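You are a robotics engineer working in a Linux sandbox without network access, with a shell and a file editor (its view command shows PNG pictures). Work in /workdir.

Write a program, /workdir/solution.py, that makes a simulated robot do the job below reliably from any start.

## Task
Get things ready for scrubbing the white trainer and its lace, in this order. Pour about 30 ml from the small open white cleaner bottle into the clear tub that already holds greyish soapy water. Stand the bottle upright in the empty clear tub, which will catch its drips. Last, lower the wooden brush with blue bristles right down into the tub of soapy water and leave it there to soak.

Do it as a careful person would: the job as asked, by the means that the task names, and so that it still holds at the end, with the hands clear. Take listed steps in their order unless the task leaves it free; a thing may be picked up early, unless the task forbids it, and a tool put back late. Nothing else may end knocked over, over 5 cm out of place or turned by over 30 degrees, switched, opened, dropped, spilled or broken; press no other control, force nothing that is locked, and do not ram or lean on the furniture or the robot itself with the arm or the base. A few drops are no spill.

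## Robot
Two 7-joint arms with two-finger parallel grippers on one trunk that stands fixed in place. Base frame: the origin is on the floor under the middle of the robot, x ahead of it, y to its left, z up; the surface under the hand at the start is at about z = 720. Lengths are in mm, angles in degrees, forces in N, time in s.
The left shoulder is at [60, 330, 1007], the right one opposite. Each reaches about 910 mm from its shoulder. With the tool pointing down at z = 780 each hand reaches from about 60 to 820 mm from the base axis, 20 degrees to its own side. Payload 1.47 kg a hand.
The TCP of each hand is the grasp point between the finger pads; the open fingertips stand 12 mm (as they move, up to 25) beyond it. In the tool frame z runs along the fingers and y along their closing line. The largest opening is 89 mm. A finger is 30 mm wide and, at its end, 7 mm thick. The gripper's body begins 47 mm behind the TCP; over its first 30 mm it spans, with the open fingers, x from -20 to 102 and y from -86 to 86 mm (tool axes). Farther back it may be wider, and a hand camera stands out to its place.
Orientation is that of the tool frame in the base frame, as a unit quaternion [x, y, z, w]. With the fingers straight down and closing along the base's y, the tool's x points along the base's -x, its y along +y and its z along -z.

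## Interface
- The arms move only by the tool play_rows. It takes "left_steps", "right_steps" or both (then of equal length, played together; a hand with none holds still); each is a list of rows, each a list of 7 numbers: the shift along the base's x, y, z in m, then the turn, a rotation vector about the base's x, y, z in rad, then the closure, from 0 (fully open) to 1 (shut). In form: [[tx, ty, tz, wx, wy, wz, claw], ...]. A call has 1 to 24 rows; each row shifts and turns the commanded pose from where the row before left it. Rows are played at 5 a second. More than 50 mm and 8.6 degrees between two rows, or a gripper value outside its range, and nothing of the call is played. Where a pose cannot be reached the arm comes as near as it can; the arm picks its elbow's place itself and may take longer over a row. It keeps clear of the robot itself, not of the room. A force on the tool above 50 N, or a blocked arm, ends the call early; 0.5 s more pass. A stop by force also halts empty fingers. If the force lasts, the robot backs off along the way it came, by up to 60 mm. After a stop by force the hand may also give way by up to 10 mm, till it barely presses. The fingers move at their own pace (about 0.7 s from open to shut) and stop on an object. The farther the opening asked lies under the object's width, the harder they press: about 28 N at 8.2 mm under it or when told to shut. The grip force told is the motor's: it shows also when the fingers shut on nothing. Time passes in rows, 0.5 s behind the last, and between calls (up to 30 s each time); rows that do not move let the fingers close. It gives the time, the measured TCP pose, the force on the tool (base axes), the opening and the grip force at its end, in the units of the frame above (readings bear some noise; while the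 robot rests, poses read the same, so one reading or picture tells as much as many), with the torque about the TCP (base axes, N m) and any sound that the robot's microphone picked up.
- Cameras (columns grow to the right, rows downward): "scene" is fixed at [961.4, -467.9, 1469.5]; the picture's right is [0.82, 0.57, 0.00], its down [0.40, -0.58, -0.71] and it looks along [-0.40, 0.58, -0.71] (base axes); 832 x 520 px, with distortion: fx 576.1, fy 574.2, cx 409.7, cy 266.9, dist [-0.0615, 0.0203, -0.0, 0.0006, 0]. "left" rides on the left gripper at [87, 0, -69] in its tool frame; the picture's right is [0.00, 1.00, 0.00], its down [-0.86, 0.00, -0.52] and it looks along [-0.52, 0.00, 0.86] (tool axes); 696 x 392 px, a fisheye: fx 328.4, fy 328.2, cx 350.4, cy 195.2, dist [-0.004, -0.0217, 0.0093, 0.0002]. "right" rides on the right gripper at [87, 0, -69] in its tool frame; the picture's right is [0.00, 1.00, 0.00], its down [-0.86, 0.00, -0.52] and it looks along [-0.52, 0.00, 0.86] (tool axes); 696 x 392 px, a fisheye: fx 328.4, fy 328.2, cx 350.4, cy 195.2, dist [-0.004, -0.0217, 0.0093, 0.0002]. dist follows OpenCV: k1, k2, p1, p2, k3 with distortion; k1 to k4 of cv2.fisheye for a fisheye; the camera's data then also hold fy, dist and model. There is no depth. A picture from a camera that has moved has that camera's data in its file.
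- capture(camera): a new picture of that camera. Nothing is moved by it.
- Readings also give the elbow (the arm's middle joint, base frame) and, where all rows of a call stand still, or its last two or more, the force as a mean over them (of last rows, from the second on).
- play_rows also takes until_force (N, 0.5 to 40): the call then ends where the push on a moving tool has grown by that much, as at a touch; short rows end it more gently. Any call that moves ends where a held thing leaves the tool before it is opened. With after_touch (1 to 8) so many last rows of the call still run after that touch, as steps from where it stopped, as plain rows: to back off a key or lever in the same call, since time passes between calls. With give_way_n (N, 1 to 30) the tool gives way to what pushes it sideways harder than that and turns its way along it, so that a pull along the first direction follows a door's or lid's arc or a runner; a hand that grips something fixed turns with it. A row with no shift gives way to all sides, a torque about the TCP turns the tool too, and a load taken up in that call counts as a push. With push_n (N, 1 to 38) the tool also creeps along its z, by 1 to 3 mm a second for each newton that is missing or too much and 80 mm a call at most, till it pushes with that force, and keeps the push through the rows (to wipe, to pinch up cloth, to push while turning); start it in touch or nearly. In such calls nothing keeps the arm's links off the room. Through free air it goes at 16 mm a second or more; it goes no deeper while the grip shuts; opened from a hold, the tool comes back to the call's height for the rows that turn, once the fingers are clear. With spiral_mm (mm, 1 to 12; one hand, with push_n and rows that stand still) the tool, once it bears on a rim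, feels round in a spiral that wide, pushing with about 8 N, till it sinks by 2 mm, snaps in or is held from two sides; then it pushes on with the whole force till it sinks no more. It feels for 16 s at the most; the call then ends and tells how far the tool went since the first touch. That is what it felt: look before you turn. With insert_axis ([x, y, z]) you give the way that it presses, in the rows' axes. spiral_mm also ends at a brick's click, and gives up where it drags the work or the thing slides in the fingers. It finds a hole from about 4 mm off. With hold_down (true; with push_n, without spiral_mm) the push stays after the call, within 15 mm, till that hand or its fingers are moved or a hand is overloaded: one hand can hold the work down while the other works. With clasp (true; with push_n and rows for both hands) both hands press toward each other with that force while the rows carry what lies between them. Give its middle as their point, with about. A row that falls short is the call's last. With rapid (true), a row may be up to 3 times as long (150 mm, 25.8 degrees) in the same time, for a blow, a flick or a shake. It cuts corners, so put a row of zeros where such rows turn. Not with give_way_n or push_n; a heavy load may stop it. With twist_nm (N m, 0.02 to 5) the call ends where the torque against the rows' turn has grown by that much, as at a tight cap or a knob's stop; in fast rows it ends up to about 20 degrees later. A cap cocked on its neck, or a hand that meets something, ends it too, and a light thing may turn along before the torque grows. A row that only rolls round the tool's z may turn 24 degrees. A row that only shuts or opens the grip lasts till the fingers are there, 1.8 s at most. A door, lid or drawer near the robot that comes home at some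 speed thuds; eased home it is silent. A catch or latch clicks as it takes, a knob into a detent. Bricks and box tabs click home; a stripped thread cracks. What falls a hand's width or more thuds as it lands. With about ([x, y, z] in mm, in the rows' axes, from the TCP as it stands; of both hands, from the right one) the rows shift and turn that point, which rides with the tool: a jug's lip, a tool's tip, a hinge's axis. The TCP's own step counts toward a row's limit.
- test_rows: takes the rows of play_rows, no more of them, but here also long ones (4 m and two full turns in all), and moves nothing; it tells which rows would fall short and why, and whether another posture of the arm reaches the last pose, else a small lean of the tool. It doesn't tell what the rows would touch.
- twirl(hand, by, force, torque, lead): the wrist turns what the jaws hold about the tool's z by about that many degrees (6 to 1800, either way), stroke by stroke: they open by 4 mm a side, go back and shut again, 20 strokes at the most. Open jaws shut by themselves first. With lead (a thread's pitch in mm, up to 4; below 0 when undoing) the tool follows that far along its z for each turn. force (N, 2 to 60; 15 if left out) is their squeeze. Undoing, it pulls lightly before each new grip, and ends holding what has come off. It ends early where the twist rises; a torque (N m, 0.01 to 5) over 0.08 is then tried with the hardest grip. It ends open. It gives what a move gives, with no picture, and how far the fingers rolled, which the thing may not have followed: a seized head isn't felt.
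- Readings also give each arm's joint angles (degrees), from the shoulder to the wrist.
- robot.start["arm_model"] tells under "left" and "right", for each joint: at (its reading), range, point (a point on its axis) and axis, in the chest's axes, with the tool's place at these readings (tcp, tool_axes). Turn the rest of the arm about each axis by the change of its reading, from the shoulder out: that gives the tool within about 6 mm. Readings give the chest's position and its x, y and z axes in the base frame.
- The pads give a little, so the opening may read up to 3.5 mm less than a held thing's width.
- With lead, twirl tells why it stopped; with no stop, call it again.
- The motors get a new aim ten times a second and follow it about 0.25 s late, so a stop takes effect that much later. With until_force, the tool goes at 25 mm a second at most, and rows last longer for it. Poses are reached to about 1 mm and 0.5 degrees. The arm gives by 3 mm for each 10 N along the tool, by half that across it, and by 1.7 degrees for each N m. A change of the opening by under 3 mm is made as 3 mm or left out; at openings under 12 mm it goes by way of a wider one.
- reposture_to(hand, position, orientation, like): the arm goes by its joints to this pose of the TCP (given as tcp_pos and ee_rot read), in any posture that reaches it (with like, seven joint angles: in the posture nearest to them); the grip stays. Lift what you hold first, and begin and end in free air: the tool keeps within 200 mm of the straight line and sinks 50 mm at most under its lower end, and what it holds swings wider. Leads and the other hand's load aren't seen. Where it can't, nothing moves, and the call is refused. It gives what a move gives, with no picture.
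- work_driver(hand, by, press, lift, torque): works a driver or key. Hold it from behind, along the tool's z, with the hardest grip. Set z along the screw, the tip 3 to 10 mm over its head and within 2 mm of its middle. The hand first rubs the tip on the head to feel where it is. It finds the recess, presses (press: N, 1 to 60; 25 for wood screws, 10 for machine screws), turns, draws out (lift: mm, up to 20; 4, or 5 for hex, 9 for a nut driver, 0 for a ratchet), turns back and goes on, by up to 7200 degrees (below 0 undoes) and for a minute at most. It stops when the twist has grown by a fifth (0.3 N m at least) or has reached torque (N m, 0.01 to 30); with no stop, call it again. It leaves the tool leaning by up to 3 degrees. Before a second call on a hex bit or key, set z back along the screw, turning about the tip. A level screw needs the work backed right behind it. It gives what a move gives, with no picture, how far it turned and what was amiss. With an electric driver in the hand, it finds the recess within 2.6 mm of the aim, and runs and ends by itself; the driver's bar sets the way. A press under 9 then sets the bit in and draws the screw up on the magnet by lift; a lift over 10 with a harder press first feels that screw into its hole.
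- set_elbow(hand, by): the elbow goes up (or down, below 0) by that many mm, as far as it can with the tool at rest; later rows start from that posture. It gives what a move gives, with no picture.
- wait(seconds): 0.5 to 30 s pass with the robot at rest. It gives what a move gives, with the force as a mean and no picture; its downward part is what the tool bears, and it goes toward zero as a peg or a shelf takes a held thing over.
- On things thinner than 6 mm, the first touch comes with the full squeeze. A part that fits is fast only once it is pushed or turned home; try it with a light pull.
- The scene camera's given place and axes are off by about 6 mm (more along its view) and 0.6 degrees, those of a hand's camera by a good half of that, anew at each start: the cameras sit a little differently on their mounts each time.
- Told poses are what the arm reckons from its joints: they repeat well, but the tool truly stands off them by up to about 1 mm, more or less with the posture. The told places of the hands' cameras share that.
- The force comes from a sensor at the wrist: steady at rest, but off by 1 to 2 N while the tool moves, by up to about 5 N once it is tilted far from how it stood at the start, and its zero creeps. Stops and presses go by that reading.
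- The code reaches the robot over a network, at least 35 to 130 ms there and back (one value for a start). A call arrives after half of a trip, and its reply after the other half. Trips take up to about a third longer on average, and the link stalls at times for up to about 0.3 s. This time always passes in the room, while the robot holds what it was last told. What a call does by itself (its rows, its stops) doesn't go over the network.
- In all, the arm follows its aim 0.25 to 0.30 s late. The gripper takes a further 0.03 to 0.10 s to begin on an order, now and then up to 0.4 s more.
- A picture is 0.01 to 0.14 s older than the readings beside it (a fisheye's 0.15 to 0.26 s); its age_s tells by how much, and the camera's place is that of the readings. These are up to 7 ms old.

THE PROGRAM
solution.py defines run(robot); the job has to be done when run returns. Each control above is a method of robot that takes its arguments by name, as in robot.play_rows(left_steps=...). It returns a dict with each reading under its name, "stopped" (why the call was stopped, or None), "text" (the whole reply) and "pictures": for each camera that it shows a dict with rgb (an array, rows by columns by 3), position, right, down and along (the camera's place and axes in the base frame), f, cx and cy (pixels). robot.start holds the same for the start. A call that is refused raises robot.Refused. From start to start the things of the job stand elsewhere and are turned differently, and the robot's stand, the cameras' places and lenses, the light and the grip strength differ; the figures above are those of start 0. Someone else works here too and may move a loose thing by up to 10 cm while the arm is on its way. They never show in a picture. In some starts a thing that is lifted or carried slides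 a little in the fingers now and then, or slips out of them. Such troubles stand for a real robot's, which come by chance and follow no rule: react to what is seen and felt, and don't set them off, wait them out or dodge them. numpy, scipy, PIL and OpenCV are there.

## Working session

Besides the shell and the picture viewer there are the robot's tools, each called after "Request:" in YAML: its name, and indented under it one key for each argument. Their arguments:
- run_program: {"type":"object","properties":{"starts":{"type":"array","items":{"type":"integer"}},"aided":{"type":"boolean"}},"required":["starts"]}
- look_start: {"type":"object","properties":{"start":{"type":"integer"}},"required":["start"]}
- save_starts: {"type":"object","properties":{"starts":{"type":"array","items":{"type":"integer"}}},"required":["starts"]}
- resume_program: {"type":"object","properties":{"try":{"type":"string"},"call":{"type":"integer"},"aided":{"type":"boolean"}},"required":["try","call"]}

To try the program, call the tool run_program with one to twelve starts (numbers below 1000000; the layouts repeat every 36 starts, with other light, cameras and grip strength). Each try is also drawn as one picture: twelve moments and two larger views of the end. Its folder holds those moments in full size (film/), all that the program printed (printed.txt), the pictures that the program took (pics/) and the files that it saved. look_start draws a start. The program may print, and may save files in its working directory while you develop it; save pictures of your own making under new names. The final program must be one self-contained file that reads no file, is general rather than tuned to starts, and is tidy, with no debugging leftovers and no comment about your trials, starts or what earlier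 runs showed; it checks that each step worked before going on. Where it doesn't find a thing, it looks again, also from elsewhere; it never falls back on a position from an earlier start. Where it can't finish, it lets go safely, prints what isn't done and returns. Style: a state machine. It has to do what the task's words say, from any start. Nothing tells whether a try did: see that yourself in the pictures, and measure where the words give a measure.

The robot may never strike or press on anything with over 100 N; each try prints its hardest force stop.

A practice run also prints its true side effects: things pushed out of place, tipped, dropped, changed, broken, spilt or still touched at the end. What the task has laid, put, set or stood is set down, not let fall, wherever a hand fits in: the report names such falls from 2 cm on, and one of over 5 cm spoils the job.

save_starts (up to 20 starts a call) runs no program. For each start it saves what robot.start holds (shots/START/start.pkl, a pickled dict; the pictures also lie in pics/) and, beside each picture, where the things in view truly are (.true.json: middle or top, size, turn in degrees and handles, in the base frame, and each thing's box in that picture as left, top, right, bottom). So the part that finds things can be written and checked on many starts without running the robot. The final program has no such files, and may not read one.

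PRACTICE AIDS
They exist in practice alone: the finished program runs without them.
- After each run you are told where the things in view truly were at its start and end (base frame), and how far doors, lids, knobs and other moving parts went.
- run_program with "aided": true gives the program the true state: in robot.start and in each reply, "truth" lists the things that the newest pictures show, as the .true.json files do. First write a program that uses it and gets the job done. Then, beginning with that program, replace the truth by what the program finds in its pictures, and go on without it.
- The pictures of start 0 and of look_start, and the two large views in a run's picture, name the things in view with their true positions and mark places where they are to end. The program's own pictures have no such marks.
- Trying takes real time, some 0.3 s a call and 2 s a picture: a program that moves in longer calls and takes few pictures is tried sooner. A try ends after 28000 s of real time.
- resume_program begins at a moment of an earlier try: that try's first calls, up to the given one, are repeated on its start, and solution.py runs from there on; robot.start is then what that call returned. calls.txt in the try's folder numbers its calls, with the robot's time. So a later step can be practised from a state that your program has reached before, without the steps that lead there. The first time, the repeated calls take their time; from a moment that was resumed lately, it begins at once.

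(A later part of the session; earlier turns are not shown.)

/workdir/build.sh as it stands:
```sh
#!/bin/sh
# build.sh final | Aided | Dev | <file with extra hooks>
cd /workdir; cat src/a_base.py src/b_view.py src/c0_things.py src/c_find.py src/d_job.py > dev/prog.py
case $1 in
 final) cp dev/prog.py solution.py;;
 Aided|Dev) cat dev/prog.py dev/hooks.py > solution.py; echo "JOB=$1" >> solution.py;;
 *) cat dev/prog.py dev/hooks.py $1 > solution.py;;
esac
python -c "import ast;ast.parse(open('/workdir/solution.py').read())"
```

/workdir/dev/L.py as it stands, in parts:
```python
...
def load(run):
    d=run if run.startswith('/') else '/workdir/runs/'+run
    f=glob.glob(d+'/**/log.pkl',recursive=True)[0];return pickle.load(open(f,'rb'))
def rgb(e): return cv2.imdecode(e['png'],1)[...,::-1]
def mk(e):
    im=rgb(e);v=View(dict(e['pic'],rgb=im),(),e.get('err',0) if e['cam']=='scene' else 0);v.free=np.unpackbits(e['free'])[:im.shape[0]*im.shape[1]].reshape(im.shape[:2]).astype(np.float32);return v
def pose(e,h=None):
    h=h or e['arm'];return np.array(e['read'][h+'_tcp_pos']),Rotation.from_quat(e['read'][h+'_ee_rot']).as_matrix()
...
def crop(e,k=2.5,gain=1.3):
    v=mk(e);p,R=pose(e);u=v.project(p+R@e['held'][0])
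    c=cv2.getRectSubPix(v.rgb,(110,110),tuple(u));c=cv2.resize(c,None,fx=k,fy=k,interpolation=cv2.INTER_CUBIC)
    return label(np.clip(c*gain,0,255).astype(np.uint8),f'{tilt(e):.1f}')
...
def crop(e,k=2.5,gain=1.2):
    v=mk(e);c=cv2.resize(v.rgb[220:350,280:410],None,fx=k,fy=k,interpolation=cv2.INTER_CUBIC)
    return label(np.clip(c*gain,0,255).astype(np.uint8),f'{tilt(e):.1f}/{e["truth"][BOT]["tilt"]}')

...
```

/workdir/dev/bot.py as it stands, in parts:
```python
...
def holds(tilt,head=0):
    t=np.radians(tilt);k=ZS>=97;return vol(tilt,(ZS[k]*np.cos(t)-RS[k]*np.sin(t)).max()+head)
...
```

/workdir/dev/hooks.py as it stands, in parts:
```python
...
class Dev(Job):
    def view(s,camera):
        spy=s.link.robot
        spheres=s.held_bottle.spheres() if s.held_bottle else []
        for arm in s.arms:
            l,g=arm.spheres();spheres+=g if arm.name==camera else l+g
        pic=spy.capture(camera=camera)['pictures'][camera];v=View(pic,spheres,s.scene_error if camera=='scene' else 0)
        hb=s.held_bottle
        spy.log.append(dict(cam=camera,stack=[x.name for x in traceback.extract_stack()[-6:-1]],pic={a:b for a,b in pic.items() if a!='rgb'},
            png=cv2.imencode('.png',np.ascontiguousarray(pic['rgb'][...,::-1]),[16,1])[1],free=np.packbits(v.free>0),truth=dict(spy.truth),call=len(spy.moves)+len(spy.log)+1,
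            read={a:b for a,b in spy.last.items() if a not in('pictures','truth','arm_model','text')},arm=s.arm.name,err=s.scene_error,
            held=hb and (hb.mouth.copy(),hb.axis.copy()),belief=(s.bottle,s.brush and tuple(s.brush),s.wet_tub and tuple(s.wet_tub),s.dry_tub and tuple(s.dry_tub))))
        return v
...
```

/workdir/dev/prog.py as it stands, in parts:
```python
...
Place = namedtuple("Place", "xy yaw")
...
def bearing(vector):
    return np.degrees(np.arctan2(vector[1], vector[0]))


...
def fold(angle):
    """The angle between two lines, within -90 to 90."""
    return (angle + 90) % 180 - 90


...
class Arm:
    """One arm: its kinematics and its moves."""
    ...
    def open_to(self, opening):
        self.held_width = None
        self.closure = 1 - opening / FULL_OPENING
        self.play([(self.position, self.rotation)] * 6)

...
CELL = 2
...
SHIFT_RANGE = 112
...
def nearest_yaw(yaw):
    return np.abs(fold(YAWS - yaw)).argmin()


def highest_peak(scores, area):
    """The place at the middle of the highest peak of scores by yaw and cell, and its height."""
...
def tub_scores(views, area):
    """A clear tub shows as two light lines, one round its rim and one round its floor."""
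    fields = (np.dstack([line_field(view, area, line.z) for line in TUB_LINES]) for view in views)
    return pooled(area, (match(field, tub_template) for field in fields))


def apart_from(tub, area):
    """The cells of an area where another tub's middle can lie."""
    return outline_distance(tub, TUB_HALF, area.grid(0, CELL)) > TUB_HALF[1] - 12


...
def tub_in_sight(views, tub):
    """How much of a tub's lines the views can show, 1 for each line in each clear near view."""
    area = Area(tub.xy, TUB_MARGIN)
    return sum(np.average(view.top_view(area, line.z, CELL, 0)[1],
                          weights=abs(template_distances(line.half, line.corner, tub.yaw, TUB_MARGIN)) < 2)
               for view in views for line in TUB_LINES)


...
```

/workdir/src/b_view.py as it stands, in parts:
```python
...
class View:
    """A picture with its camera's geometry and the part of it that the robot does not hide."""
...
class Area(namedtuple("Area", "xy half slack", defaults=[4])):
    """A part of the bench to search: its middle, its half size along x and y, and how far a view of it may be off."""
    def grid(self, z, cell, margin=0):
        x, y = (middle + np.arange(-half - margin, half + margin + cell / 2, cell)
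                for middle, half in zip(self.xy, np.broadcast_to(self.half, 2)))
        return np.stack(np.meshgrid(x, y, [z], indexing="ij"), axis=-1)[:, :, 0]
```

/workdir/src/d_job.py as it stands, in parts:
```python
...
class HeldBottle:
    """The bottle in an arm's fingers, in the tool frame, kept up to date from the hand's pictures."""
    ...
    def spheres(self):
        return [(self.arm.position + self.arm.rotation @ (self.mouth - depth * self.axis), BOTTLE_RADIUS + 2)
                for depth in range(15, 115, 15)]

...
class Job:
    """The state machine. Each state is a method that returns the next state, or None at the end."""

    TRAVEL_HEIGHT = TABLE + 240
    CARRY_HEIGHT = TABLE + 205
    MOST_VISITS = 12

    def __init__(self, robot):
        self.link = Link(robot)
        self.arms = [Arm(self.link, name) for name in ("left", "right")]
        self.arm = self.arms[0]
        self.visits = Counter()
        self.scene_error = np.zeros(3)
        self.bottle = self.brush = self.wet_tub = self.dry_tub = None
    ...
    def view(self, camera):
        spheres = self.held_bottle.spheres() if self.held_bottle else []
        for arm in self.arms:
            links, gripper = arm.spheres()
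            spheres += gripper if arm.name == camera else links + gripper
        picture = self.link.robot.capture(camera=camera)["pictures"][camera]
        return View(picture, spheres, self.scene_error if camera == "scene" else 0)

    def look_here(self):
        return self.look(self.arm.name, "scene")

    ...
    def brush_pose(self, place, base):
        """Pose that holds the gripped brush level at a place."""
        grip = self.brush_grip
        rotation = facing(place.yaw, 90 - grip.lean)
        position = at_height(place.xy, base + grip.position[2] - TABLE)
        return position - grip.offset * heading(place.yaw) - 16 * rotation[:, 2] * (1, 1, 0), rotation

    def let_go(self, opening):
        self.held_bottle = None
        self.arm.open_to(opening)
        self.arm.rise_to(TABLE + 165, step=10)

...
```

```bash
cd /workdir && cat > dev/t_m.py <<'E'
from L import *
import time,types
S0=pickle.load(open('/workdir/shots/0/start.pkl','rb'))
def newview(e,first):
    st=dict(S0);st.update(first)
    link=types.SimpleNamespace(robot=types.SimpleNamespace(start=dict(S0)),readings=e['read'])
    arms=[Arm(link,n) for n in('left','right')]
    sp=[]
    if e['held']:
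        a=arms[e['arm']=='right'];hb=HeldBottle.__new__(HeldBottle);hb.arm=a;hb.mouth,hb.axis=e['held'];sp=hb.spheres()
    for a in arms:
        l,g=a.spheres();sp+=g if a.name==e['cam'] else l+g
    return View(dict(e['pic'],rgb=rgb(e)),sp,e.get('err',0) if e['cam']=='scene' else 0)
def oldfit(views,tub,other):
    area=Area(tub.xy,SHIFT_RANGE)
    wr=np.linalg.norm(area.grid(0,CELL)[...,:2]-tub.xy,axis=-1)<SHIFT_RANGE
    sc=tub_scores(views,area)*apart_from(other,area)*wr
    place,score=highest_peak(sc,area);o=sc[nearest_yaw(tub.yaw),56,56]
    sight=tub_in_sight(views,tub);of=(o+.1)/(sight+.2);fit=score/(tub_in_sight(views,place)+.2)
    return of,sight,o<.78*score and fit>max(.38,of)
if __name__=='__main__':
  ims=[]
  for run in sorted(glob.glob('/workdir/runs/'+sys.argv[1])):
    log=load(run)[0];out=[]
    for e,f in zip(log,log[1:]):
        if f['cam']!='scene' or e['cam']=='scene' or e['belief'][2] is None: continue
        st=[x for x in e['stack'] if x in('pour','stand_bottle','soak_brush')] or (['bring'] if 'bring_bottle_to' in e['stack'] else [])
        if not st: continue
        wet,dry=Place(*e['belief'][2]),Place(*e['belief'][3])
        if st[0]=='bring' :
            p=pose(e)[0];t=(wet,dry) if abs(fold(bearing(wet.xy-p[:2])-bearing(pose(e)[1][:,2])))<5 else (dry,wet)
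        else: t=(dry,wet) if st[0]=='stand_bottle' else (wet,dry)
        t0=time.time();nv=[newview(e,{}),newview(f,{})];dt=time.time()-t0
        a=oldfit([mk(e),mk(f)],*t);b=oldfit(nv,*t);c=oldfit(nv[:1],*t)
        out.append(f"{st[0][:3]} {a[0]:.2f}>{b[0]:.2f}/{c[0]:.2f}"+'!'*int(b[2])+'?'*int(c[2]))
        if len(ims)<6 and st[0]!='bring':
            for v in nv:
                im=v.rgb.copy();im[v.free<.99]*=(1,.6,.6);ims.append(cv2.resize(im.astype(np.uint8),(640,380)))
    print(run[-12:],f'{dt:.2f}s',' | '.join(out),flush=True)
  cv2.imwrite('/workdir/view/a.png',np.vstack([np.hstack(ims[i:i+2]) for i in(0,2,4)])[...,::-1])
E
cd dev && (timeout 560 python t_m.py '01[68]_*' > /tmp/o1 2>&1 & timeout 560 python t_m.py '019_*' >/tmp/o2 2>&1; wait; cat /tmp/o1 /tmp/o2)
```

```text
/016_start50 0.10s bri 0.69>0.68/0.70 | pou 0.75>0.74/0.72 | bri 0.63>0.63/0.65 | bri 0.75>0.75/0.74 | sta 0.75>0.75/0.66 | sta 0.77>0.77/0.76 | soa 0.60>0.60/0.56 | soa 0.62>0.62/0.57 | soa 0.57>0.57/0.59
/016_start51 0.14s bri 0.73>0.73/0.72 | bri 0.74>0.74/0.74 | pou 0.74>0.73/0.71 | bri 0.67>0.67/0.69 | bri 0.69>0.70/0.72 | sta 0.75>0.75/0.75 | sta 0.72>0.72/0.76 | soa 0.54>0.55/0.50 | soa 0.62>0.63/0.58 | soa 0.66>0.66/0.65
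/016_start52 0.09s bri 0.55>0.55/0.60 | pou 0.58>0.58/0.54 | bri 0.50>0.50/0.52 | bri 0.62>0.62/0.67 | sta 0.69>0.70/0.68 | sta 0.67>0.68/0.69 | soa 0.48>0.48/0.45 | soa 0.54>0.54/0.51 | soa 0.60>0.60/0.65
/016_start53 0.10s bri 0.70>0.70/0.68 | pou 0.71>0.73/0.73 | bri 0.63>0.63/0.60 | bri 0.69>0.69/0.73 | sta 0.71>0.71/0.64 | sta 0.74>0.74/0.74 | soa 0.60>0.59/0.54 | soa 0.59>0.59/0.55 | soa 0.66>0.66/0.65
/016_start54 0.11s bri 0.64>0.64/0.63 | pou 0.73>0.76/0.80 | bri 0.58>0.58/0.58 | bri 0.50>0.50/0.54 | sta 0.52>0.52/0.58 | sta 0.57>0.57/0.73 | soa 0.53>0.53/0.51 | soa 0.55>0.55/0.53 | soa 0.63>0.63/0.63
/016_start55 0.14s bri 0.58>0.58/0.64 | bri 0.61>0.61/0.67 | pou 0.64>0.64/0.69 | bri 0.54>0.54/0.58 | bri 0.64>0.64/0.63 | sta 0.61>0.61/0.44 | sta 0.66>0.67/0.67 | soa 0.47>0.47/0.48 | soa 0.51>0.51/0.52 | soa 0.57>0.57/0.65
/018_start56 0.10s bri 0.62>0.62/0.64 | pou 0.71>0.70/0.73 | bri 0.68>0.68/0.73 | bri 0.67>0.67/0.70 | pou 0.70>0.70/0.73 | bri 0.58>0.58/0.64 | bri 0.58>0.58/0.63 | bri 0.63>0.63/0.71 | sta 0.57>0.57/0.65 | sta 0.57>0.57/0.66 | soa 0.48>0.48/0.46 | soa 0.50>0.50/0.50 | soa 0.61>0.61/0.65
/018_start57 0.27s bri 0.67>0.67/0.63 | pou 0.80>0.76/0.75 | bri 0.59>0.59/0.61 | bri 0.61>0.61/0.64 | bri 0.74>0.74/0.70 | sta 0.67>0.67/0.55 | sta 0.69>0.69/0.66 | soa 0.52>0.52/0.48 | soa 0.60>0.59/0.54 | soa 0.66>0.66/0.70
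/018_start58 0.10s bri 0.61>0.61/0.65 | pou 0.67>0.67/0.69 | bri 0.58>0.57/0.60 | bri 0.69>0.69/0.73 | sta 0.70>0.70/0.62 | sta 0.71>0.71/0.73 | soa 0.51>0.51/0.48 | soa 0.55>0.55/0.53 | soa 0.59>0.59/0.69
/018_start59 0.10s bri 0.64>0.64/0.63 | pou 0.72>0.72/0.66 | bri 0.58>0.58/0.58 | bri 0.63>0.63/0.60 | bri 0.62>0.62/0.57 | sta 0.72>0.72/0.72 | sta 0.72>0.72/0.71 | soa 0.51>0.51/0.45 | soa 0.57>0.57/0.50 | soa 0.62>0.62/0.66
/018_start60 0.10s bri 0.68>0.68/0.63 | pou 0.73>0.75/0.71 | bri 0.57>0.58/0.59 | bri 0.60>0.60/0.68 | sta 0.57>0.57/0.58 | sta 0.58>0.58/0.67 | soa 0.48>0.48/0.43 | soa 0.56>0.56/0.46 | soa 0.62>0.62/0.62
/018_start61 0.10s bri 0.57>0.57/0.58 | pou 0.65>0.66/0.67 | bri 0.50>0.50/0.54 | bri 0.57>0.56/0.48? | sta 0.68>0.68/0.55 | sta 0.64>0.64/0.64 | soa 0.47>0.47/0.46 | soa 0.53>0.53/0.52 | soa 0.61>0.61/0.67
/018_start62 0.10s bri 0.65>0.64/0.59 | pou 0.74>0.78/0.75 | bri 0.55>0.55/0.53 | bri 0.54>0.55/0.53 | bri 0.53>0.53/0.56 | sta 0.56>0.56/0.54 | bri 0.25>0.25/0.27 | bri 0.30>0.30/0.33 | bri 0.52>0.52/0.54 | sta 0.56>0.57/0.58 | bri 0.27>0.26/0.30 | bri 0.30>0.30/0.33 | bri 0.52>0.52/0.55 | sta 0.58>0.58/0.62 | sta 0.60>0.61/0.67 | soa 0.50>0.50/0.42 | soa 0.52>0.52/0.45 | soa 0.66>0.66/0.66
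/019_start62 0.15s bri 0.64>0.64/0.60 | pou 0.76>0.78/0.74 | bri 0.66>0.66/0.62 | bri 0.66>0.66/0.64 | pou 0.76>0.74/0.71 | bri 0.63>0.63/0.59 | pou 0.75>0.79/0.75 | bri 0.63>0.63/0.60 | pou 0.79>0.77/0.74 | bri 0.52>0.52/0.50 | bri 0.52>0.52/0.56 | sta 0.57>0.58/0.68 | sta 0.58>0.58/0.65 | soa 0.41>0.42/0.32 | soa 0.45>0.46/0.42 | soa 0.60>0.60/0.60
/019_start63 0.12s bri 0.72>0.72/0.71 | pou 0.72>0.72/0.72 | bri 0.66>0.66/0.66 | bri 0.62>0.62/0.62 | sta 0.67>0.68/0.70 | sta 0.69>0.69/0.74 | soa 0.55>0.55/0.52 | soa 0.61>0.61/0.56 | soa 0.67>0.66/0.66
/019_start64 0.10s bri 0.60>0.61/0.59 | pou 0.75>0.77/0.76 | bri 0.53>0.53/0.51 | bri 0.67>0.67/0.61 | sta 0.73>0.73/0.63 | sta 0.75>0.75/0.72 | soa 0.49>0.49/0.45 | soa 0.56>0.56/0.54 | soa 0.65>0.66/0.71
/019_start65 0.10s bri 0.68>0.68/0.71 | pou 0.70>0.70/0.70 | bri 0.60>0.59/0.63 | bri 0.66>0.66/0.77 | sta 0.58>0.58/0.61 | sta 0.63>0.63/0.72 | soa 0.49>0.49/0.44 | soa 0.53>0.53/0.51 | soa 0.56>0.56/0.60
/019_start66 0.11s bri 0.56>0.56/0.69 | pou 0.64>0.63/0.68 | bri 0.55>0.55/0.64 | bri 0.69>0.69/0.72 | sta 0.72>0.70/0.64 | sta 0.69>0.69/0.73 | soa 0.45>0.45/0.45 | soa 0.50>0.50/0.51 | soa 0.47>0.47/0.51
/019_start67 0.10s bri 0.60>0.60/0.59 | pou 0.74>0.71/0.68 | bri 0.56>0.56/0.56 | bri 0.67>0.67/0.67 | sta 0.74>0.73/0.63 | sta 0.70>0.70/0.62 | soa 0.45>0.44/0.38 | soa 0.53>0.53/0.51 | soa 0.55>0.55/0.57
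/019_start69 0.13s bri 0.70>0.70/0.66 | pou 0.77>0.80/0.79 | bri 0.70>0.70/0.68 | bri 0.71>0.71/0.70 | pou 0.80>0.82/0.79 | bri 0.63>0.63/0.63 | bri 0.60>0.60/0.62 | sta 0.67>0.67/0.72 | sta 0.68>0.69/0.73 | soa 0.51>0.51/0.45 | soa 0.59>0.59/0.55 | soa 0.69>0.70/0.68
/019_start70 0.20s bri 0.72>0.72/0.70 | pou 0.71>0.71/0.68 | bri 0.64>0.65/0.67 | bri 0.69>0.68/0.70 | sta 0.60>0.60/0.57 | sta 0.72>0.73/0.76 | soa 0.57>0.57/0.52 | soa 0.60>0.60/0.55 | soa 0.63>0.63/0.58
```

View /workdir/view/a.png

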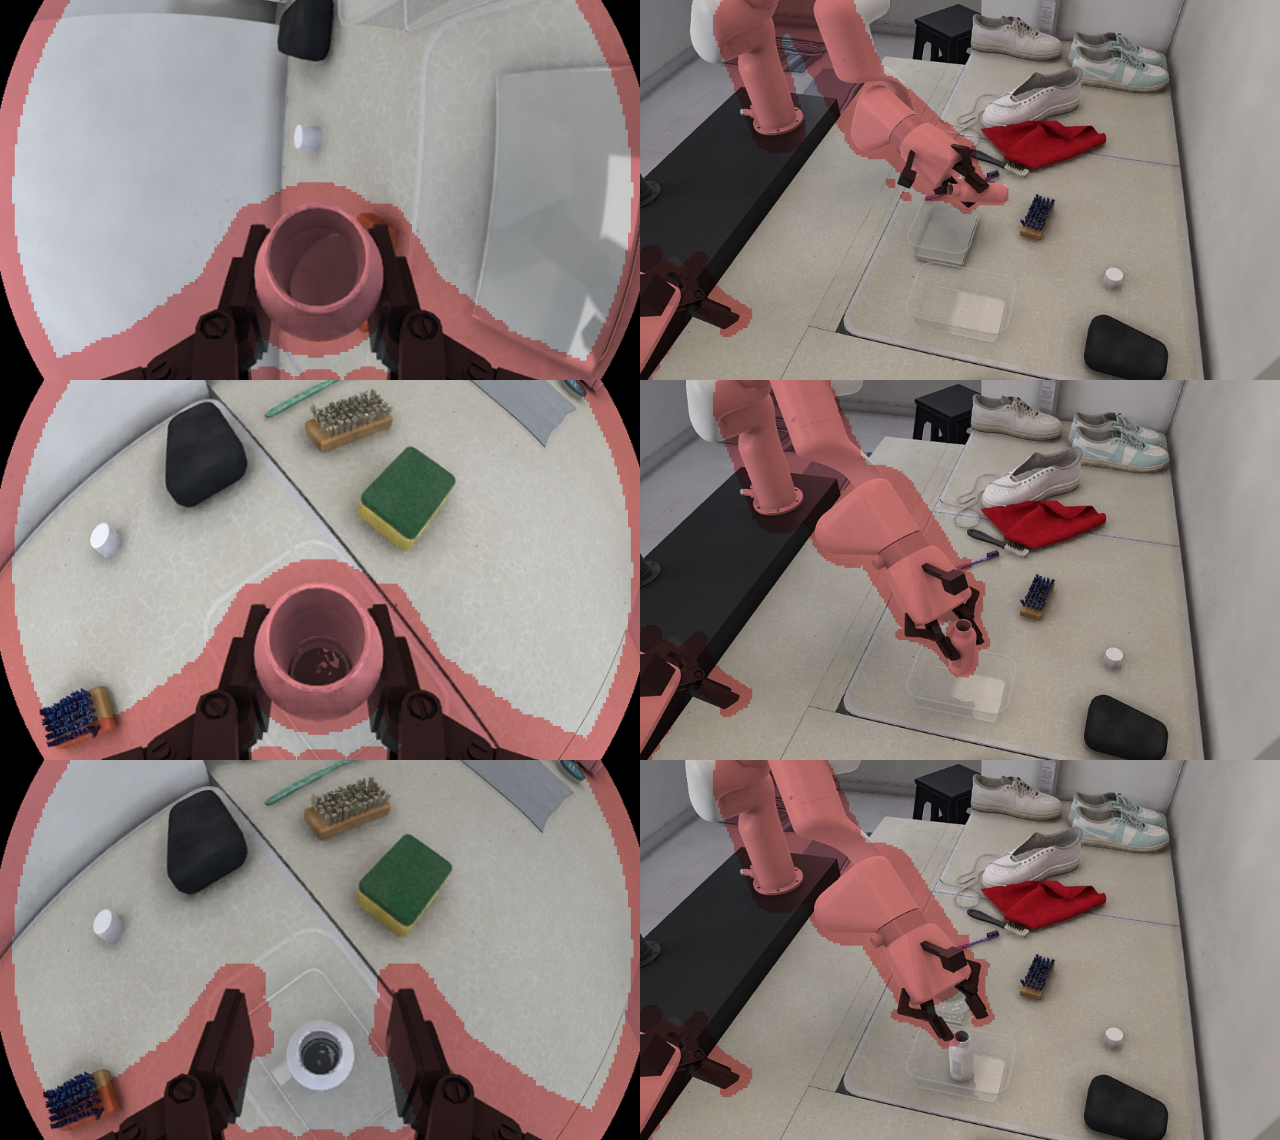

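```bash
cd /workdir && python - <<'E'
p='src/d_job.py';s=open(p).read()
s=s.replace('''        spheres = self.held_bottle.spheres() if self.held_bottle else []
        for arm in self.arms:
            links''','''        spheres = self.load_spheres()
        for arm in self.arms:
            links''')
s=s.replace('''    def look_here(self):''','''    def load_spheres(self):
        """Middles and radii of balls that cover what the working hand holds."""
        if self.brush_grip:
            position, rotation = self.brush_pose(Place(np.zeros(2), 0), 0)
            middles = (np.linspace((-36, 0, 17), (36, 0, 17), 5) - position) @ rotation
            return [(self.arm.position + self.arm.rotation @ middle, 28.0) for middle in middles]
        return self.held_bottle.spheres() if self.held_bottle else []

    def look_here(self):''')
s=s.replace('''        self.held_bottle = None
        self.arm.open_to(opening)''','''        self.held_bottle = self.brush_grip = None
        self.arm.open_to(opening)''')
open(p,'w').write(s)
p='dev/hooks.py';s=open(p).read()
s=s.replace("spheres=s.held_bottle.spheres() if s.held_bottle else []","spheres=s.load_spheres()");open(p,'w').write(s)
E
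./build.sh Dev
ls runs/025_start1023/pics/*.png | xargs -n1 basename | sed 's/.png//' | tr '\n' ' ' | cut -c1-1700; echo; cat runs/025_start1023/printed.txt
```

```text
000_left 000_right 000_scene 005_left 006_right 007_scene 011_left 012_right 017_left 018_right 024_left 025_scene 028_left 029_scene 034_left 035_scene 038_left 042_left 052_left 053_right 054_scene 058_left 059_right 064_left 065_right 071_left 072_scene 075_left 076_scene 080_left 081_scene 084_left 088_left 098_left 099_right 100_scene 104_left 105_right 110_left 111_right 117_left 118_scene 121_left 122_scene 126_left 127_scene 130_left 133_left 142_left 143_right 144_scene 148_left 149_right 153_left 154_right 160_left 161_scene 164_left 165_scene 169_left 170_scene 173_left 182_left 183_right 184_scene 188_left 189_right 193_left 194_right 200_left 201_scene 204_left 205_scene 209_left 210_scene 213_left 216_left 225_left 226_right 227_scene 231_left 232_right 236_left 237_right 243_left 244_scene 247_left 248_scene 252_left 253_scene 256_left 259_left 262_left 263_scene 267_left 268_scene 274_left 275_scene 278_left 279_scene 282_left 283_scene 289_left 290_scene 294_left 295_scene 299_left 300_scene 305_left 306_scene 312_left 313_scene 316_left 317_scene 323_left 324_scene 

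take_bottle: the bottle has slid too far down
take_bottle: the bottle has slid too far down
take_bottle: the bottle has slid too far down
take_bottle: the held thing has slipped
take_bottle: the bottle has slid too far down
Done: about 32 ml poured, the bottle stands in the empty tub, the brush soaks.
```

```bash
cd /workdir && python -c "
from PIL import Image,ImageDraw
r='runs/025_start1023/pics/'
ns=['038','042','084','088','130','133','173','213','216','256','259','262']
W=Image.new('RGB',(1280,840))
for i,n in enumerate(ns):
    im=Image.open(r+n+'_left.png').crop((240,190,470,392)).resize((320,280));ImageDraw.Draw(im).text((3,3),n,fill='yellow');W.paste(im,((i%4)*320,(i//4)*280))
W.save('view/a.png')"
```

```text
(no output)
```

View /workdir/view/a.png

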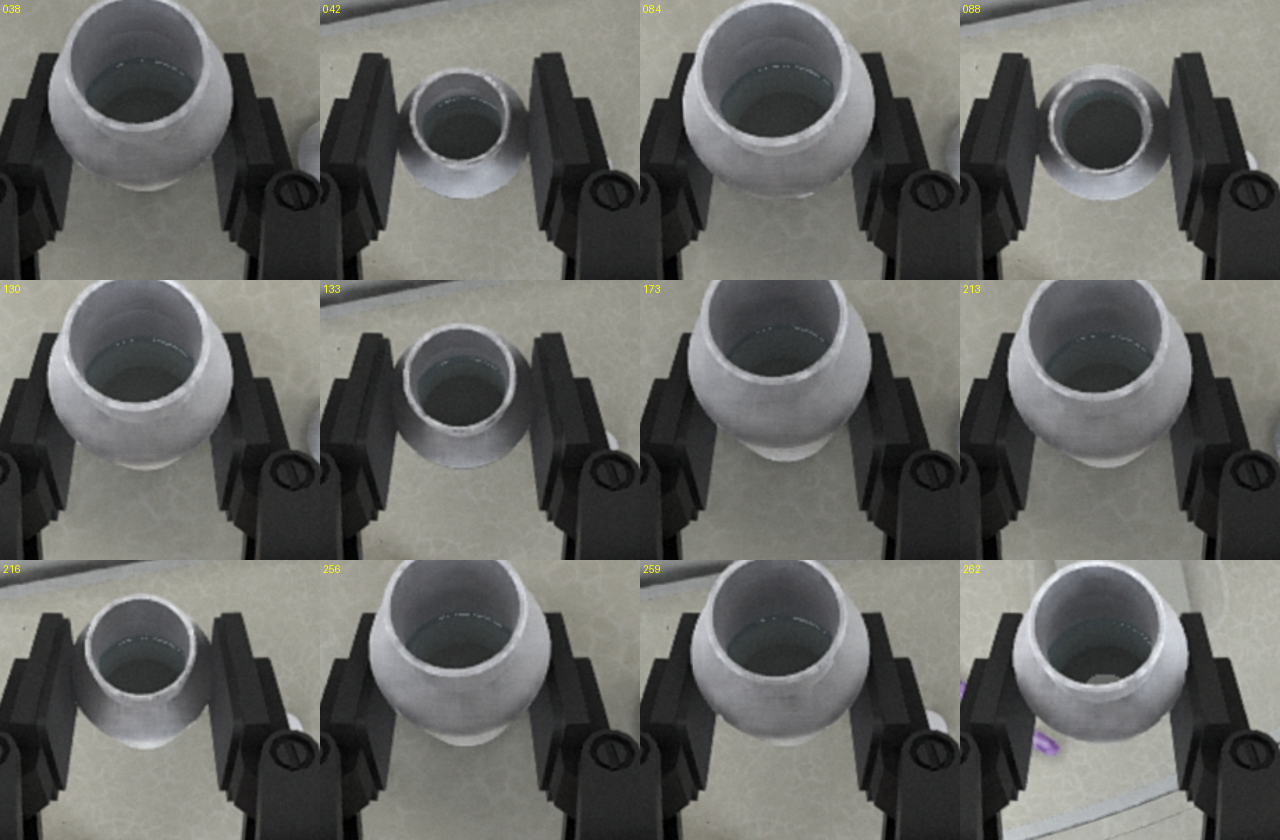

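```bash
cd /workdir && sed -i 's/MOST_VISITS = 12/MOST_VISITS = 20/' src/d_job.py && ./build.sh final && awk 'length>120' solution.py; python -m pyflakes solution.py 2>&1 | head
```

```text
python3.13: No module named pyflakes
```

Request:
run_program:
  starts: [1028,1035,1036,1037,1038,1039,1041,1042,1043,1044,1045,1046]

```text
start 1028: the program ran to its end; ended at 168 s after 106 calls; force stops 0; side effects: none; picture: runs/026_start1028/film.png
truly, at the start (base frame, mm): white cleaner bottle middle [805.0, -235.0, 777.0], turned -66.0 degrees; right plastic tub middle [582.0, -54.0, 751.0], turned 75.0 degrees; left plastic tub middle [650.0, -210.0, 751.0], turned -90.0 degrees; blue scrubbing brush middle [772.0, 51.0, 737.0], turned -8.0 degrees; purple toothbrush middle [574.0, 111.0, 728.0], turned 40.0 degrees; black suede brush middle [630.0, 209.0, 730.0], turned -20.0 degrees
truly, at the end (base frame, mm): white cleaner bottle middle [655.0, -207.0, 781.0], turned -62.0 degrees; right plastic tub middle [582.0, -54.0, 751.0], turned 75.0 degrees; left plastic tub middle [650.0, -210.0, 751.0], turned -90.0 degrees; blue scrubbing brush middle [580.0, -53.0, 741.0], turned -15.0 degrees; white shoelace middle [555.0, 379.0, 735.0]; unlaced white trainer middle [680.0, 436.0, 773.0], turned -138.0 degrees; sponge middle [730.0, -380.0, 736.0]; black suede brush middle [630.0, 209.0, 730.0], turned -20.0 degrees; red cloth middle [739.0, 304.0, 733.0], its own corners [[571.0, 309.0, 743.0], [752.0, 294.0, 725.0], [830.0, 387.0, 723.0], [788.0, 313.0, 773.0]], 45% lying open; purple toothbrush middle [574.0, 111.0, 728.0], turned 40.0 degrees
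truly, parts that move: spray bottle trigger turns from 0 (shut) to 20 (open) degrees: -0 at the start, -0 to -0 on the way, -0 at the end; small spray bottle trigger turns from 0 (shut) to 20 (open) degrees: -0 at the start, -0 to -0 on the way, -0 at the end
Done: about 31 ml poured, the bottle stands in the empty tub, the brush soaks.

start 1035: the program ran to its end; ended at 166 s after 106 calls; force stops 0; side effects: none; picture: runs/026_start1035/film.png
truly, at the start (base frame, mm): white cleaner bottle middle [819.0, 44.0, 777.0], turned -128.0 degrees; right plastic tub middle [593.0, -32.0, 751.0], turned 90.0 degrees; left plastic tub middle [656.0, -175.0, 751.0], turned -83.0 degrees; blue scrubbing brush middle [789.0, 149.0, 737.0], turned 76.0 degrees; purple toothbrush middle [574.0, 161.0, 728.0], turned 40.0 degrees; black suede brush middle [630.0, 259.0, 730.0], turned -20.0 degrees; white shoelace middle [555.0, 429.0, 735.0]
truly, at the end (base frame, mm): white cleaner bottle middle [659.0, -177.0, 781.0], turned -149.0 degrees; right plastic tub middle [593.0, -32.0, 751.0], turned 90.0 degrees; left plastic tub middle [656.0, -175.0, 751.0], turned -83.0 degrees; blue scrubbing brush middle [592.0, -38.0, 741.0], turned 1.0 degrees; white shoelace middle [555.0, 429.0, 735.0]; unlaced white trainer middle [680.0, 486.0, 773.0], turned -138.0 degrees; black suede brush middle [630.0, 259.0, 730.0], turned -20.0 degrees; sponge middle [730.0, -330.0, 736.0]; purple toothbrush middle [574.0, 161.0, 728.0], turned 40.0 degrees; red cloth middle [739.0, 354.0, 733.0], its own corners [[571.0, 359.0, 743.0], [752.0, 344.0, 725.0], [831.0, 437.0, 723.0], [788.0, 363.0, 773.0]], 45% lying open
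truly, parts that move: spray bottle trigger turns from 0 (shut) to 20 (open) degrees: -0 at the start, -0 to -0 on the way, -0 at the end
Done: about 30 ml poured, the bottle stands in the empty tub, the brush soaks.

start 1036: the program ran to its end; ended at 164 s after 106 calls; force stops 0; side effects: none; picture: runs/026_start1036/film.png
truly, at the start (base frame, mm): white cleaner bottle middle [723.0, 16.0, 777.0], turned 72.0 degrees; right plastic tub middle [580.0, 10.0, 751.0], turned 0.0 degrees; left plastic tub middle [627.0, -152.0, 751.0], turned 97.0 degrees; blue scrubbing brush middle [823.0, 188.0, 737.0], turned 133.0 degrees; purple toothbrush middle [574.0, 161.0, 728.0], turned 40.0 degrees
truly, at the end (base frame, mm): white cleaner bottle middle [630.0, -150.0, 781.0], turned 62.0 degrees; right plastic tub middle [580.0, 10.0, 751.0], turned 0.0 degrees; left plastic tub middle [627.0, -152.0, 751.0], turned 97.0 degrees; blue scrubbing brush middle [582.0, 14.0, 741.0], turned 90.0 degrees; white shoelace middle [555.0, 429.0, 735.0]; unlaced white trainer middle [680.0, 486.0, 773.0], turned -138.0 degrees; black suede brush middle [630.0, 259.0, 730.0], turned -20.0 degrees; sponge middle [730.0, -330.0, 736.0]; purple toothbrush middle [574.0, 161.0, 728.0], turned 40.0 degrees; red cloth middle [739.0, 354.0, 733.0], its own corners [[571.0, 359.0, 743.0], [752.0, 344.0, 725.0], [831.0, 437.0, 723.0], [788.0, 363.0, 773.0]], 45% lying open
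truly, parts that move: spray bottle trigger turns from 0 (shut) to 20 (open) degrees: -0 at the start, -0 to -0 on the way, -0 at the end
Done: about 31 ml poured, the bottle stands in the empty tub, the brush soaks.

start 1037: the program ran to its end; ended at 168 s after 106 calls; force stops 0; side effects: none; picture: runs/026_start1037/film.png
truly, at the start (base frame, mm): white cleaner bottle middle [755.0, -22.0, 777.0], turned 171.0 degrees; right plastic tub middle [605.0, -68.0, 751.0], turned -99.0 degrees; left plastic tub middle [650.0, -210.0, 751.0], turned -90.0 degrees; blue scrubbing brush middle [803.0, 126.0, 737.0], turned 135.0 degrees; purple toothbrush middle [574.0, 111.0, 728.0], turned 40.0 degrees; white shoelace middle [555.0, 379.0, 735.0]; black suede brush middle [630.0, 209.0, 730.0], turned -20.0 degrees; red cloth middle [739.0, 304.0, 733.0], its own corners [[571.0, 309.0, 743.0], [752.0, 294.0, 725.0], [830.0, 387.0, 723.0], [788.0, 313.0, 773.0]], 45% lying open
truly, at the end (base frame, mm): white cleaner bottle middle [647.0, -208.0, 781.0], turned 158.0 degrees; right plastic tub middle [605.0, -68.0, 751.0], turned -99.0 degrees; left plastic tub middle [650.0, -210.0, 751.0], turned -90.0 degrees; blue scrubbing brush middle [608.0, -67.0, 741.0], turned 171.0 degrees; white shoelace middle [555.0, 379.0, 735.0]; unlaced white trainer middle [680.0, 436.0, 773.0], turned -138.0 degrees; sponge middle [730.0, -380.0, 736.0]; black suede brush middle [630.0, 209.0, 730.0], turned -20.0 degrees; red cloth middle [739.0, 304.0, 733.0], its own corners [[571.0, 309.0, 743.0], [752.0, 294.0, 725.0], [830.0, 387.0, 723.0], [788.0, 313.0, 773.0]], 45% lying open; purple toothbrush middle [574.0, 111.0, 728.0],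 turned 40.0 degrees
truly, parts that move: spray bottle trigger turns from 0 (shut) to 20 (open) degrees: -0 at the start, -0 to -0 on the way, -0 at the end
Done: about 30 ml poured, the bottle stands in the empty tub, the brush soaks.

start 1038: the program ran to its end; ended at 168 s after 106 calls; force stops 0; side effects: none; picture: runs/026_start1038/film.png
truly, at the start (base frame, mm): white cleaner bottle middle [750.0, -2.0, 777.0], turned -56.0 degrees; right plastic tub middle [570.0, 35.0, 751.0], turned -69.0 degrees; left plastic tub middle [606.0, -140.0, 751.0], turned 89.0 degrees; blue scrubbing brush middle [776.0, 190.0, 737.0], turned -124.0 degrees; purple toothbrush middle [574.0, 211.0, 728.0], turned 40.0 degrees; black suede brush middle [630.0, 309.0, 730.0], turned -20.0 degrees
truly, at the end (base frame, mm): white cleaner bottle middle [608.0, -142.0, 781.0], turned -60.0 degrees; right plastic tub middle [570.0, 35.0, 751.0], turned -69.0 degrees; left plastic tub middle [606.0, -140.0, 751.0], turned 89.0 degrees; blue scrubbing brush middle [568.0, 37.0, 741.0], turned -159.0 degrees; white shoelace middle [555.0, 479.0, 735.0]; black suede brush middle [630.0, 309.0, 730.0], turned -20.0 degrees; purple toothbrush middle [574.0, 211.0, 728.0], turned 40.0 degrees; unlaced white trainer middle [680.0, 536.0, 773.0], turned -138.0 degrees; red cloth middle [739.0, 404.0, 733.0], its own corners [[571.0, 409.0, 743.0], [752.0, 394.0, 725.0], [831.0, 487.0, 723.0], [788.0, 413.0, 773.0]], 45% lying open; sponge middle [730.0, -280.0, 736.0]
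truly, parts that move: spray bottle trigger turns from 0 (shut) to 20 (open) degrees: -0 at the start, -0 to -0 on the way, -0 at the end
Done: about 30 ml poured, the bottle stands in the empty tub, the brush soaks.

start 1039: the program ran to its end; ended at 171 s after 107 calls; force stops 0; side effects: none; picture: runs/026_start1039/film.png
truly, at the start (base frame, mm): white cleaner bottle middle [764.0, -158.0, 777.0], turned 12.0 degrees; right plastic tub middle [580.0, 10.0, 751.0], turned 0.0 degrees; left plastic tub middle [602.0, -171.0, 751.0], turned 4.0 degrees; blue scrubbing brush middle [800.0, 190.0, 737.0], turned 41.0 degrees; purple toothbrush middle [574.0, 162.0, 728.0], turned 40.0 degrees
truly, at the end (base frame, mm): white cleaner bottle middle [599.0, -173.0, 781.0], turned 17.0 degrees; right plastic tub middle [580.0, 10.0, 751.0], turned 0.0 degrees; left plastic tub middle [602.0, -171.0, 751.0], turned 4.0 degrees; blue scrubbing brush middle [583.0, 12.0, 741.0], turned -90.0 degrees; white shoelace middle [555.0, 430.0, 735.0]; unlaced white trainer middle [680.0, 486.0, 773.0], turned -138.0 degrees; black suede brush middle [630.0, 259.0, 730.0], turned -20.0 degrees; sponge middle [730.0, -330.0, 736.0]; purple toothbrush middle [574.0, 162.0, 728.0], turned 40.0 degrees; red cloth middle [739.0, 354.0, 733.0], its own corners [[571.0, 359.0, 743.0], [752.0, 344.0, 725.0], [830.0, 437.0, 723.0], [788.0, 363.0, 773.0]], 45% lying open
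truly, parts that move: spray bottle trigger turns from 0 (shut) to 20 (open) degrees: -0 at the start, -0 to -0 on the way, -0 at the end
Done: about 30 ml poured, the bottle stands in the empty tub, the brush soaks.

start 1041: the program ran to its end; ended at 286 s after 176 calls; force stops 0; side effects: none; picture: runs/026_start1041/film.png
truly, at the start (base frame, mm): white cleaner bottle middle [878.0, 72.0, 777.0], turned 165.0 degrees; right plastic tub middle [630.0, 10.0, 751.0], turned 0.0 degrees; left plastic tub middle [723.0, -178.0, 751.0], turned -76.0 degrees; blue scrubbing brush middle [770.0, 137.0, 737.0], turned -150.0 degrees
truly, at the end (base frame, mm): white cleaner bottle middle [729.0, -176.0, 781.0], turned 143.0 degrees; right plastic tub middle [630.0, 10.0, 751.0], turned 0.0 degrees; left plastic tub middle [723.0, -178.0, 751.0], turned -76.0 degrees; blue scrubbing brush middle [633.0, 9.0, 741.0], turned 90.0 degrees; white shoelace middle [605.0, 430.0, 735.0]; unlaced white trainer middle [730.0, 486.0, 773.0], turned -138.0 degrees; black suede brush middle [680.0, 259.0, 730.0], turned -20.0 degrees; purple toothbrush middle [624.0, 162.0, 728.0], turned 40.0 degrees; sponge middle [780.0, -330.0, 736.0]; red cloth middle [789.0, 354.0, 733.0], its own corners [[621.0, 359.0, 743.0], [802.0, 344.0, 725.0], [880.0, 437.0, 723.0], [838.0, 363.0, 773.0]], 45% lying open
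truly, parts that move: spray bottle trigger turns from 0 (shut) to 20 (open) degrees: -0 at the start, -0 to -0 on the way, -0 at the end
take_bottle: the held thing has slipped
take_brush: the brush is not seen
Done: about 31 ml poured, the bottle stands in the empty tub, the brush soaks.

start 1042: the program ran to its end; ended at 170 s after 105 calls; force stops 0; side effects: none; picture: runs/026_start1042/film.png
truly, at the start (base frame, mm): white cleaner bottle middle [866.0, 97.0, 777.0], turned 154.0 degrees; right plastic tub middle [599.0, 3.0, 751.0], turned -112.0 degrees; left plastic tub middle [650.0, -160.0, 751.0], turned -90.0 degrees; blue scrubbing brush middle [747.0, 137.0, 737.0], turned 82.0 degrees; purple toothbrush middle [574.0, 161.0, 728.0], turned 40.0 degrees; black suede brush middle [630.0, 259.0, 730.0], turned -20.0 degrees; white shoelace middle [555.0, 429.0, 735.0]
truly, at the end (base frame, mm): white cleaner bottle middle [656.0, -160.0, 781.0], turned 131.0 degrees; right plastic tub middle [599.0, 3.0, 751.0], turned -112.0 degrees; left plastic tub middle [650.0, -160.0, 751.0], turned -90.0 degrees; blue scrubbing brush middle [599.0, 3.0, 741.0], turned 159.0 degrees; white shoelace middle [555.0, 429.0, 735.0]; unlaced white trainer middle [680.0, 486.0, 773.0], turned -138.0 degrees; black suede brush middle [630.0, 259.0, 730.0], turned -20.0 degrees; sponge middle [730.0, -330.0, 736.0]; purple toothbrush middle [574.0, 161.0, 728.0], turned 40.0 degrees; red cloth middle [739.0, 354.0, 733.0], its own corners [[571.0, 359.0, 743.0], [752.0, 344.0, 725.0], [831.0, 437.0, 723.0], [788.0, 363.0, 773.0]], 45% lying open
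truly, parts that move: spray bottle trigger turns from 0 (shut) to 20 (open) degrees: -0 at the start, -0 to -0 on the way, -0 at the end
Done: about 30 ml poured, the bottle stands in the empty tub, the brush soaks.

start 1043: the program ran to its end; ended at 206 s after 129 calls; force stops 0; side effects: none; picture: runs/026_start1043/film.png
truly, at the start (base frame, mm): white cleaner bottle middle [821.0, -58.0, 777.0], turned 150.0 degrees; right plastic tub middle [642.0, -10.0, 751.0], turned -70.0 degrees; left plastic tub middle [700.0, -160.0, 751.0], turned -90.0 degrees; blue scrubbing brush middle [864.0, 190.0, 737.0], turned 81.0 degrees; purple toothbrush middle [624.0, 161.0, 728.0], turned 40.0 degrees; black suede brush middle [680.0, 259.0, 730.0], turned -20.0 degrees
truly, at the end (base frame, mm): white cleaner bottle middle [704.0, -155.0, 781.0], turned 146.0 degrees; right plastic tub middle [641.0, -9.0, 751.0], turned -70.0 degrees; left plastic tub middle [700.0, -160.0, 751.0], turned -90.0 degrees; blue scrubbing brush middle [643.0, -5.0, 741.0], turned -160.0 degrees; white shoelace middle [605.0, 429.0, 735.0]; unlaced white trainer middle [730.0, 486.0, 773.0], turned -138.0 degrees; black suede brush middle [680.0, 259.0, 730.0], turned -20.0 degrees; purple toothbrush middle [624.0, 161.0, 728.0], turned 40.0 degrees; sponge middle [780.0, -330.0, 736.0]; red cloth middle [789.0, 354.0, 733.0], its own corners [[621.0, 359.0, 743.0], [802.0, 344.0, 725.0], [881.0, 437.0, 723.0], [838.0, 363.0, 773.0]], 45% lying open
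truly, parts that move: spray bottle trigger turns from 0 (shut) to 20 (open) degrees: -0 at the start, -0 to -0 on the way, -0 at the end
Done: about 30 ml poured, the bottle stands in the empty tub, the brush soaks.

start 1044: the program ran to its end; ended at 281 s after 179 calls; force stops 0; side effects: none; picture: runs/026_start1044/film.png
truly, at the start (base frame, mm): white cleaner bottle middle [848.0, -51.0, 777.0], turned -92.0 degrees; right plastic tub middle [590.0, 67.0, 751.0], turned -96.0 degrees; left plastic tub middle [665.0, -136.0, 751.0], turned 82.0 degrees; blue scrubbing brush middle [863.0, 192.0, 737.0], turned 77.0 degrees
truly, at the end (base frame, mm): white cleaner bottle middle [666.0, -131.0, 781.0], turned -89.0 degrees; right plastic tub middle [590.0, 67.0, 751.0], turned -96.0 degrees; left plastic tub middle [665.0, -136.0, 751.0], turned 82.0 degrees; blue scrubbing brush middle [591.0, 65.0, 741.0], turned -7.0 degrees; white shoelace middle [605.0, 479.0, 735.0]; black suede brush middle [680.0, 309.0, 730.0], turned -20.0 degrees; purple toothbrush middle [624.0, 211.0, 728.0], turned 40.0 degrees; unlaced white trainer middle [730.0, 536.0, 773.0], turned -138.0 degrees; red cloth middle [789.0, 404.0, 733.0], its own corners [[621.0, 409.0, 743.0], [802.0, 394.0, 725.0], [881.0, 487.0, 723.0], [838.0, 413.0, 773.0]], 45% lying open; sponge middle [780.0, -280.0, 736.0]
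truly, parts that move: spray bottle trigger turns from 0 (shut) to 20 (open) degrees: -0 at the start, -0 to -0 on the way, -0 at the end; small spray bottle trigger turns from 0 (shut) to 20 (open) degrees: -0 at the start, -0 to -0 on the way, -0 at the end
take_bottle: the held thing has slipped
take_brush: the held thing has slipped
Done: about 31 ml poured, the bottle stands in the empty tub, the brush soaks.

start 1045: the program ran to its end; ended at 418 s after 275 calls; force stops 0; side effects: none; picture: runs/026_start1045/film.png
truly, at the start (base frame, mm): white cleaner bottle middle [769.0, 53.0, 777.0], turned -140.0 degrees; right plastic tub middle [615.0, 2.0, 751.0], turned -94.0 degrees; left plastic tub middle [700.0, -160.0, 751.0], turned -90.0 degrees; blue scrubbing brush middle [872.0, 136.0, 737.0], turned -37.0 degrees; purple toothbrush middle [624.0, 161.0, 728.0], turned 40.0 degrees
truly, at the end (base frame, mm): white cleaner bottle middle [701.0, -157.0, 781.0], turned -129.0 degrees; right plastic tub middle [615.0, 2.0, 751.0], turned -94.0 degrees; left plastic tub middle [700.0, -160.0, 751.0], turned -90.0 degrees; blue scrubbing brush middle [611.0, 0.0, 741.0], turned -4.0 degrees; white shoelace middle [605.0, 429.0, 735.0]; unlaced white trainer middle [730.0, 486.0, 773.0], turned -138.0 degrees; black suede brush middle [680.0, 259.0, 730.0], turned -20.0 degrees; purple toothbrush middle [624.0, 161.0, 728.0], turned 40.0 degrees; sponge middle [780.0, -330.0, 736.0]; red cloth middle [789.0, 354.0, 733.0], its own corners [[621.0, 359.0, 743.0], [802.0, 344.0, 725.0], [881.0, 437.0, 723.0], [838.0, 363.0, 773.0]], 45% lying open
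truly, parts that move: spray bottle trigger turns from 0 (shut) to 20 (open) degrees: -0 at the start, -0 to -0 on the way, -0 at the end
take_bottle: the bottle has slid too far down
take_bottle: the held thing has slipped
survey: reposture_to was refused: it found no way there; nothing moved
survey: the bottle is not seen standing
Done: about 30 ml poured, the bottle stands in the empty tub, the brush soaks.

start 1046: the program ran to its end; ended at 174 s after 107 calls; force stops 0; side effects: none; picture: runs/026_start1046/film.png
truly, at the start (base frame, mm): white cleaner bottle middle [889.0, 25.0, 777.0], turned 115.0 degrees; right plastic tub middle [580.0, 10.0, 751.0], turned 0.0 degrees; left plastic tub middle [629.0, -173.0, 751.0], turned -81.0 degrees; blue scrubbing brush middle [762.0, 166.0, 737.0], turned 107.0 degrees; purple toothbrush middle [574.0, 161.0, 728.0], turned 40.0 degrees
truly, at the end (base frame, mm): white cleaner bottle middle [628.0, -167.0, 781.0], turned 96.0 degrees; right plastic tub middle [580.0, 10.0, 751.0], turned 0.0 degrees; left plastic tub middle [629.0, -173.0, 751.0], turned -81.0 degrees; blue scrubbing brush middle [583.0, 16.0, 741.0], turned 89.0 degrees; white shoelace middle [555.0, 429.0, 735.0]; unlaced white trainer middle [680.0, 486.0, 773.0], turned -138.0 degrees; black suede brush middle [630.0, 259.0, 730.0], turned -20.0 degrees; sponge middle [730.0, -330.0, 736.0]; purple toothbrush middle [574.0, 161.0, 728.0], turned 40.0 degrees; red cloth middle [739.0, 354.0, 733.0], its own corners [[571.0, 359.0, 743.0], [752.0, 344.0, 725.0], [831.0, 437.0, 723.0], [788.0, 363.0, 773.0]], 45% lying open
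truly, parts that move: spray bottle trigger turns from 0 (shut) to 20 (open) degrees: -0 at the start, -0 to -0 on the way, -0 at the end
Done: about 30 ml poured, the bottle stands in the empty tub, the brush soaks.
```

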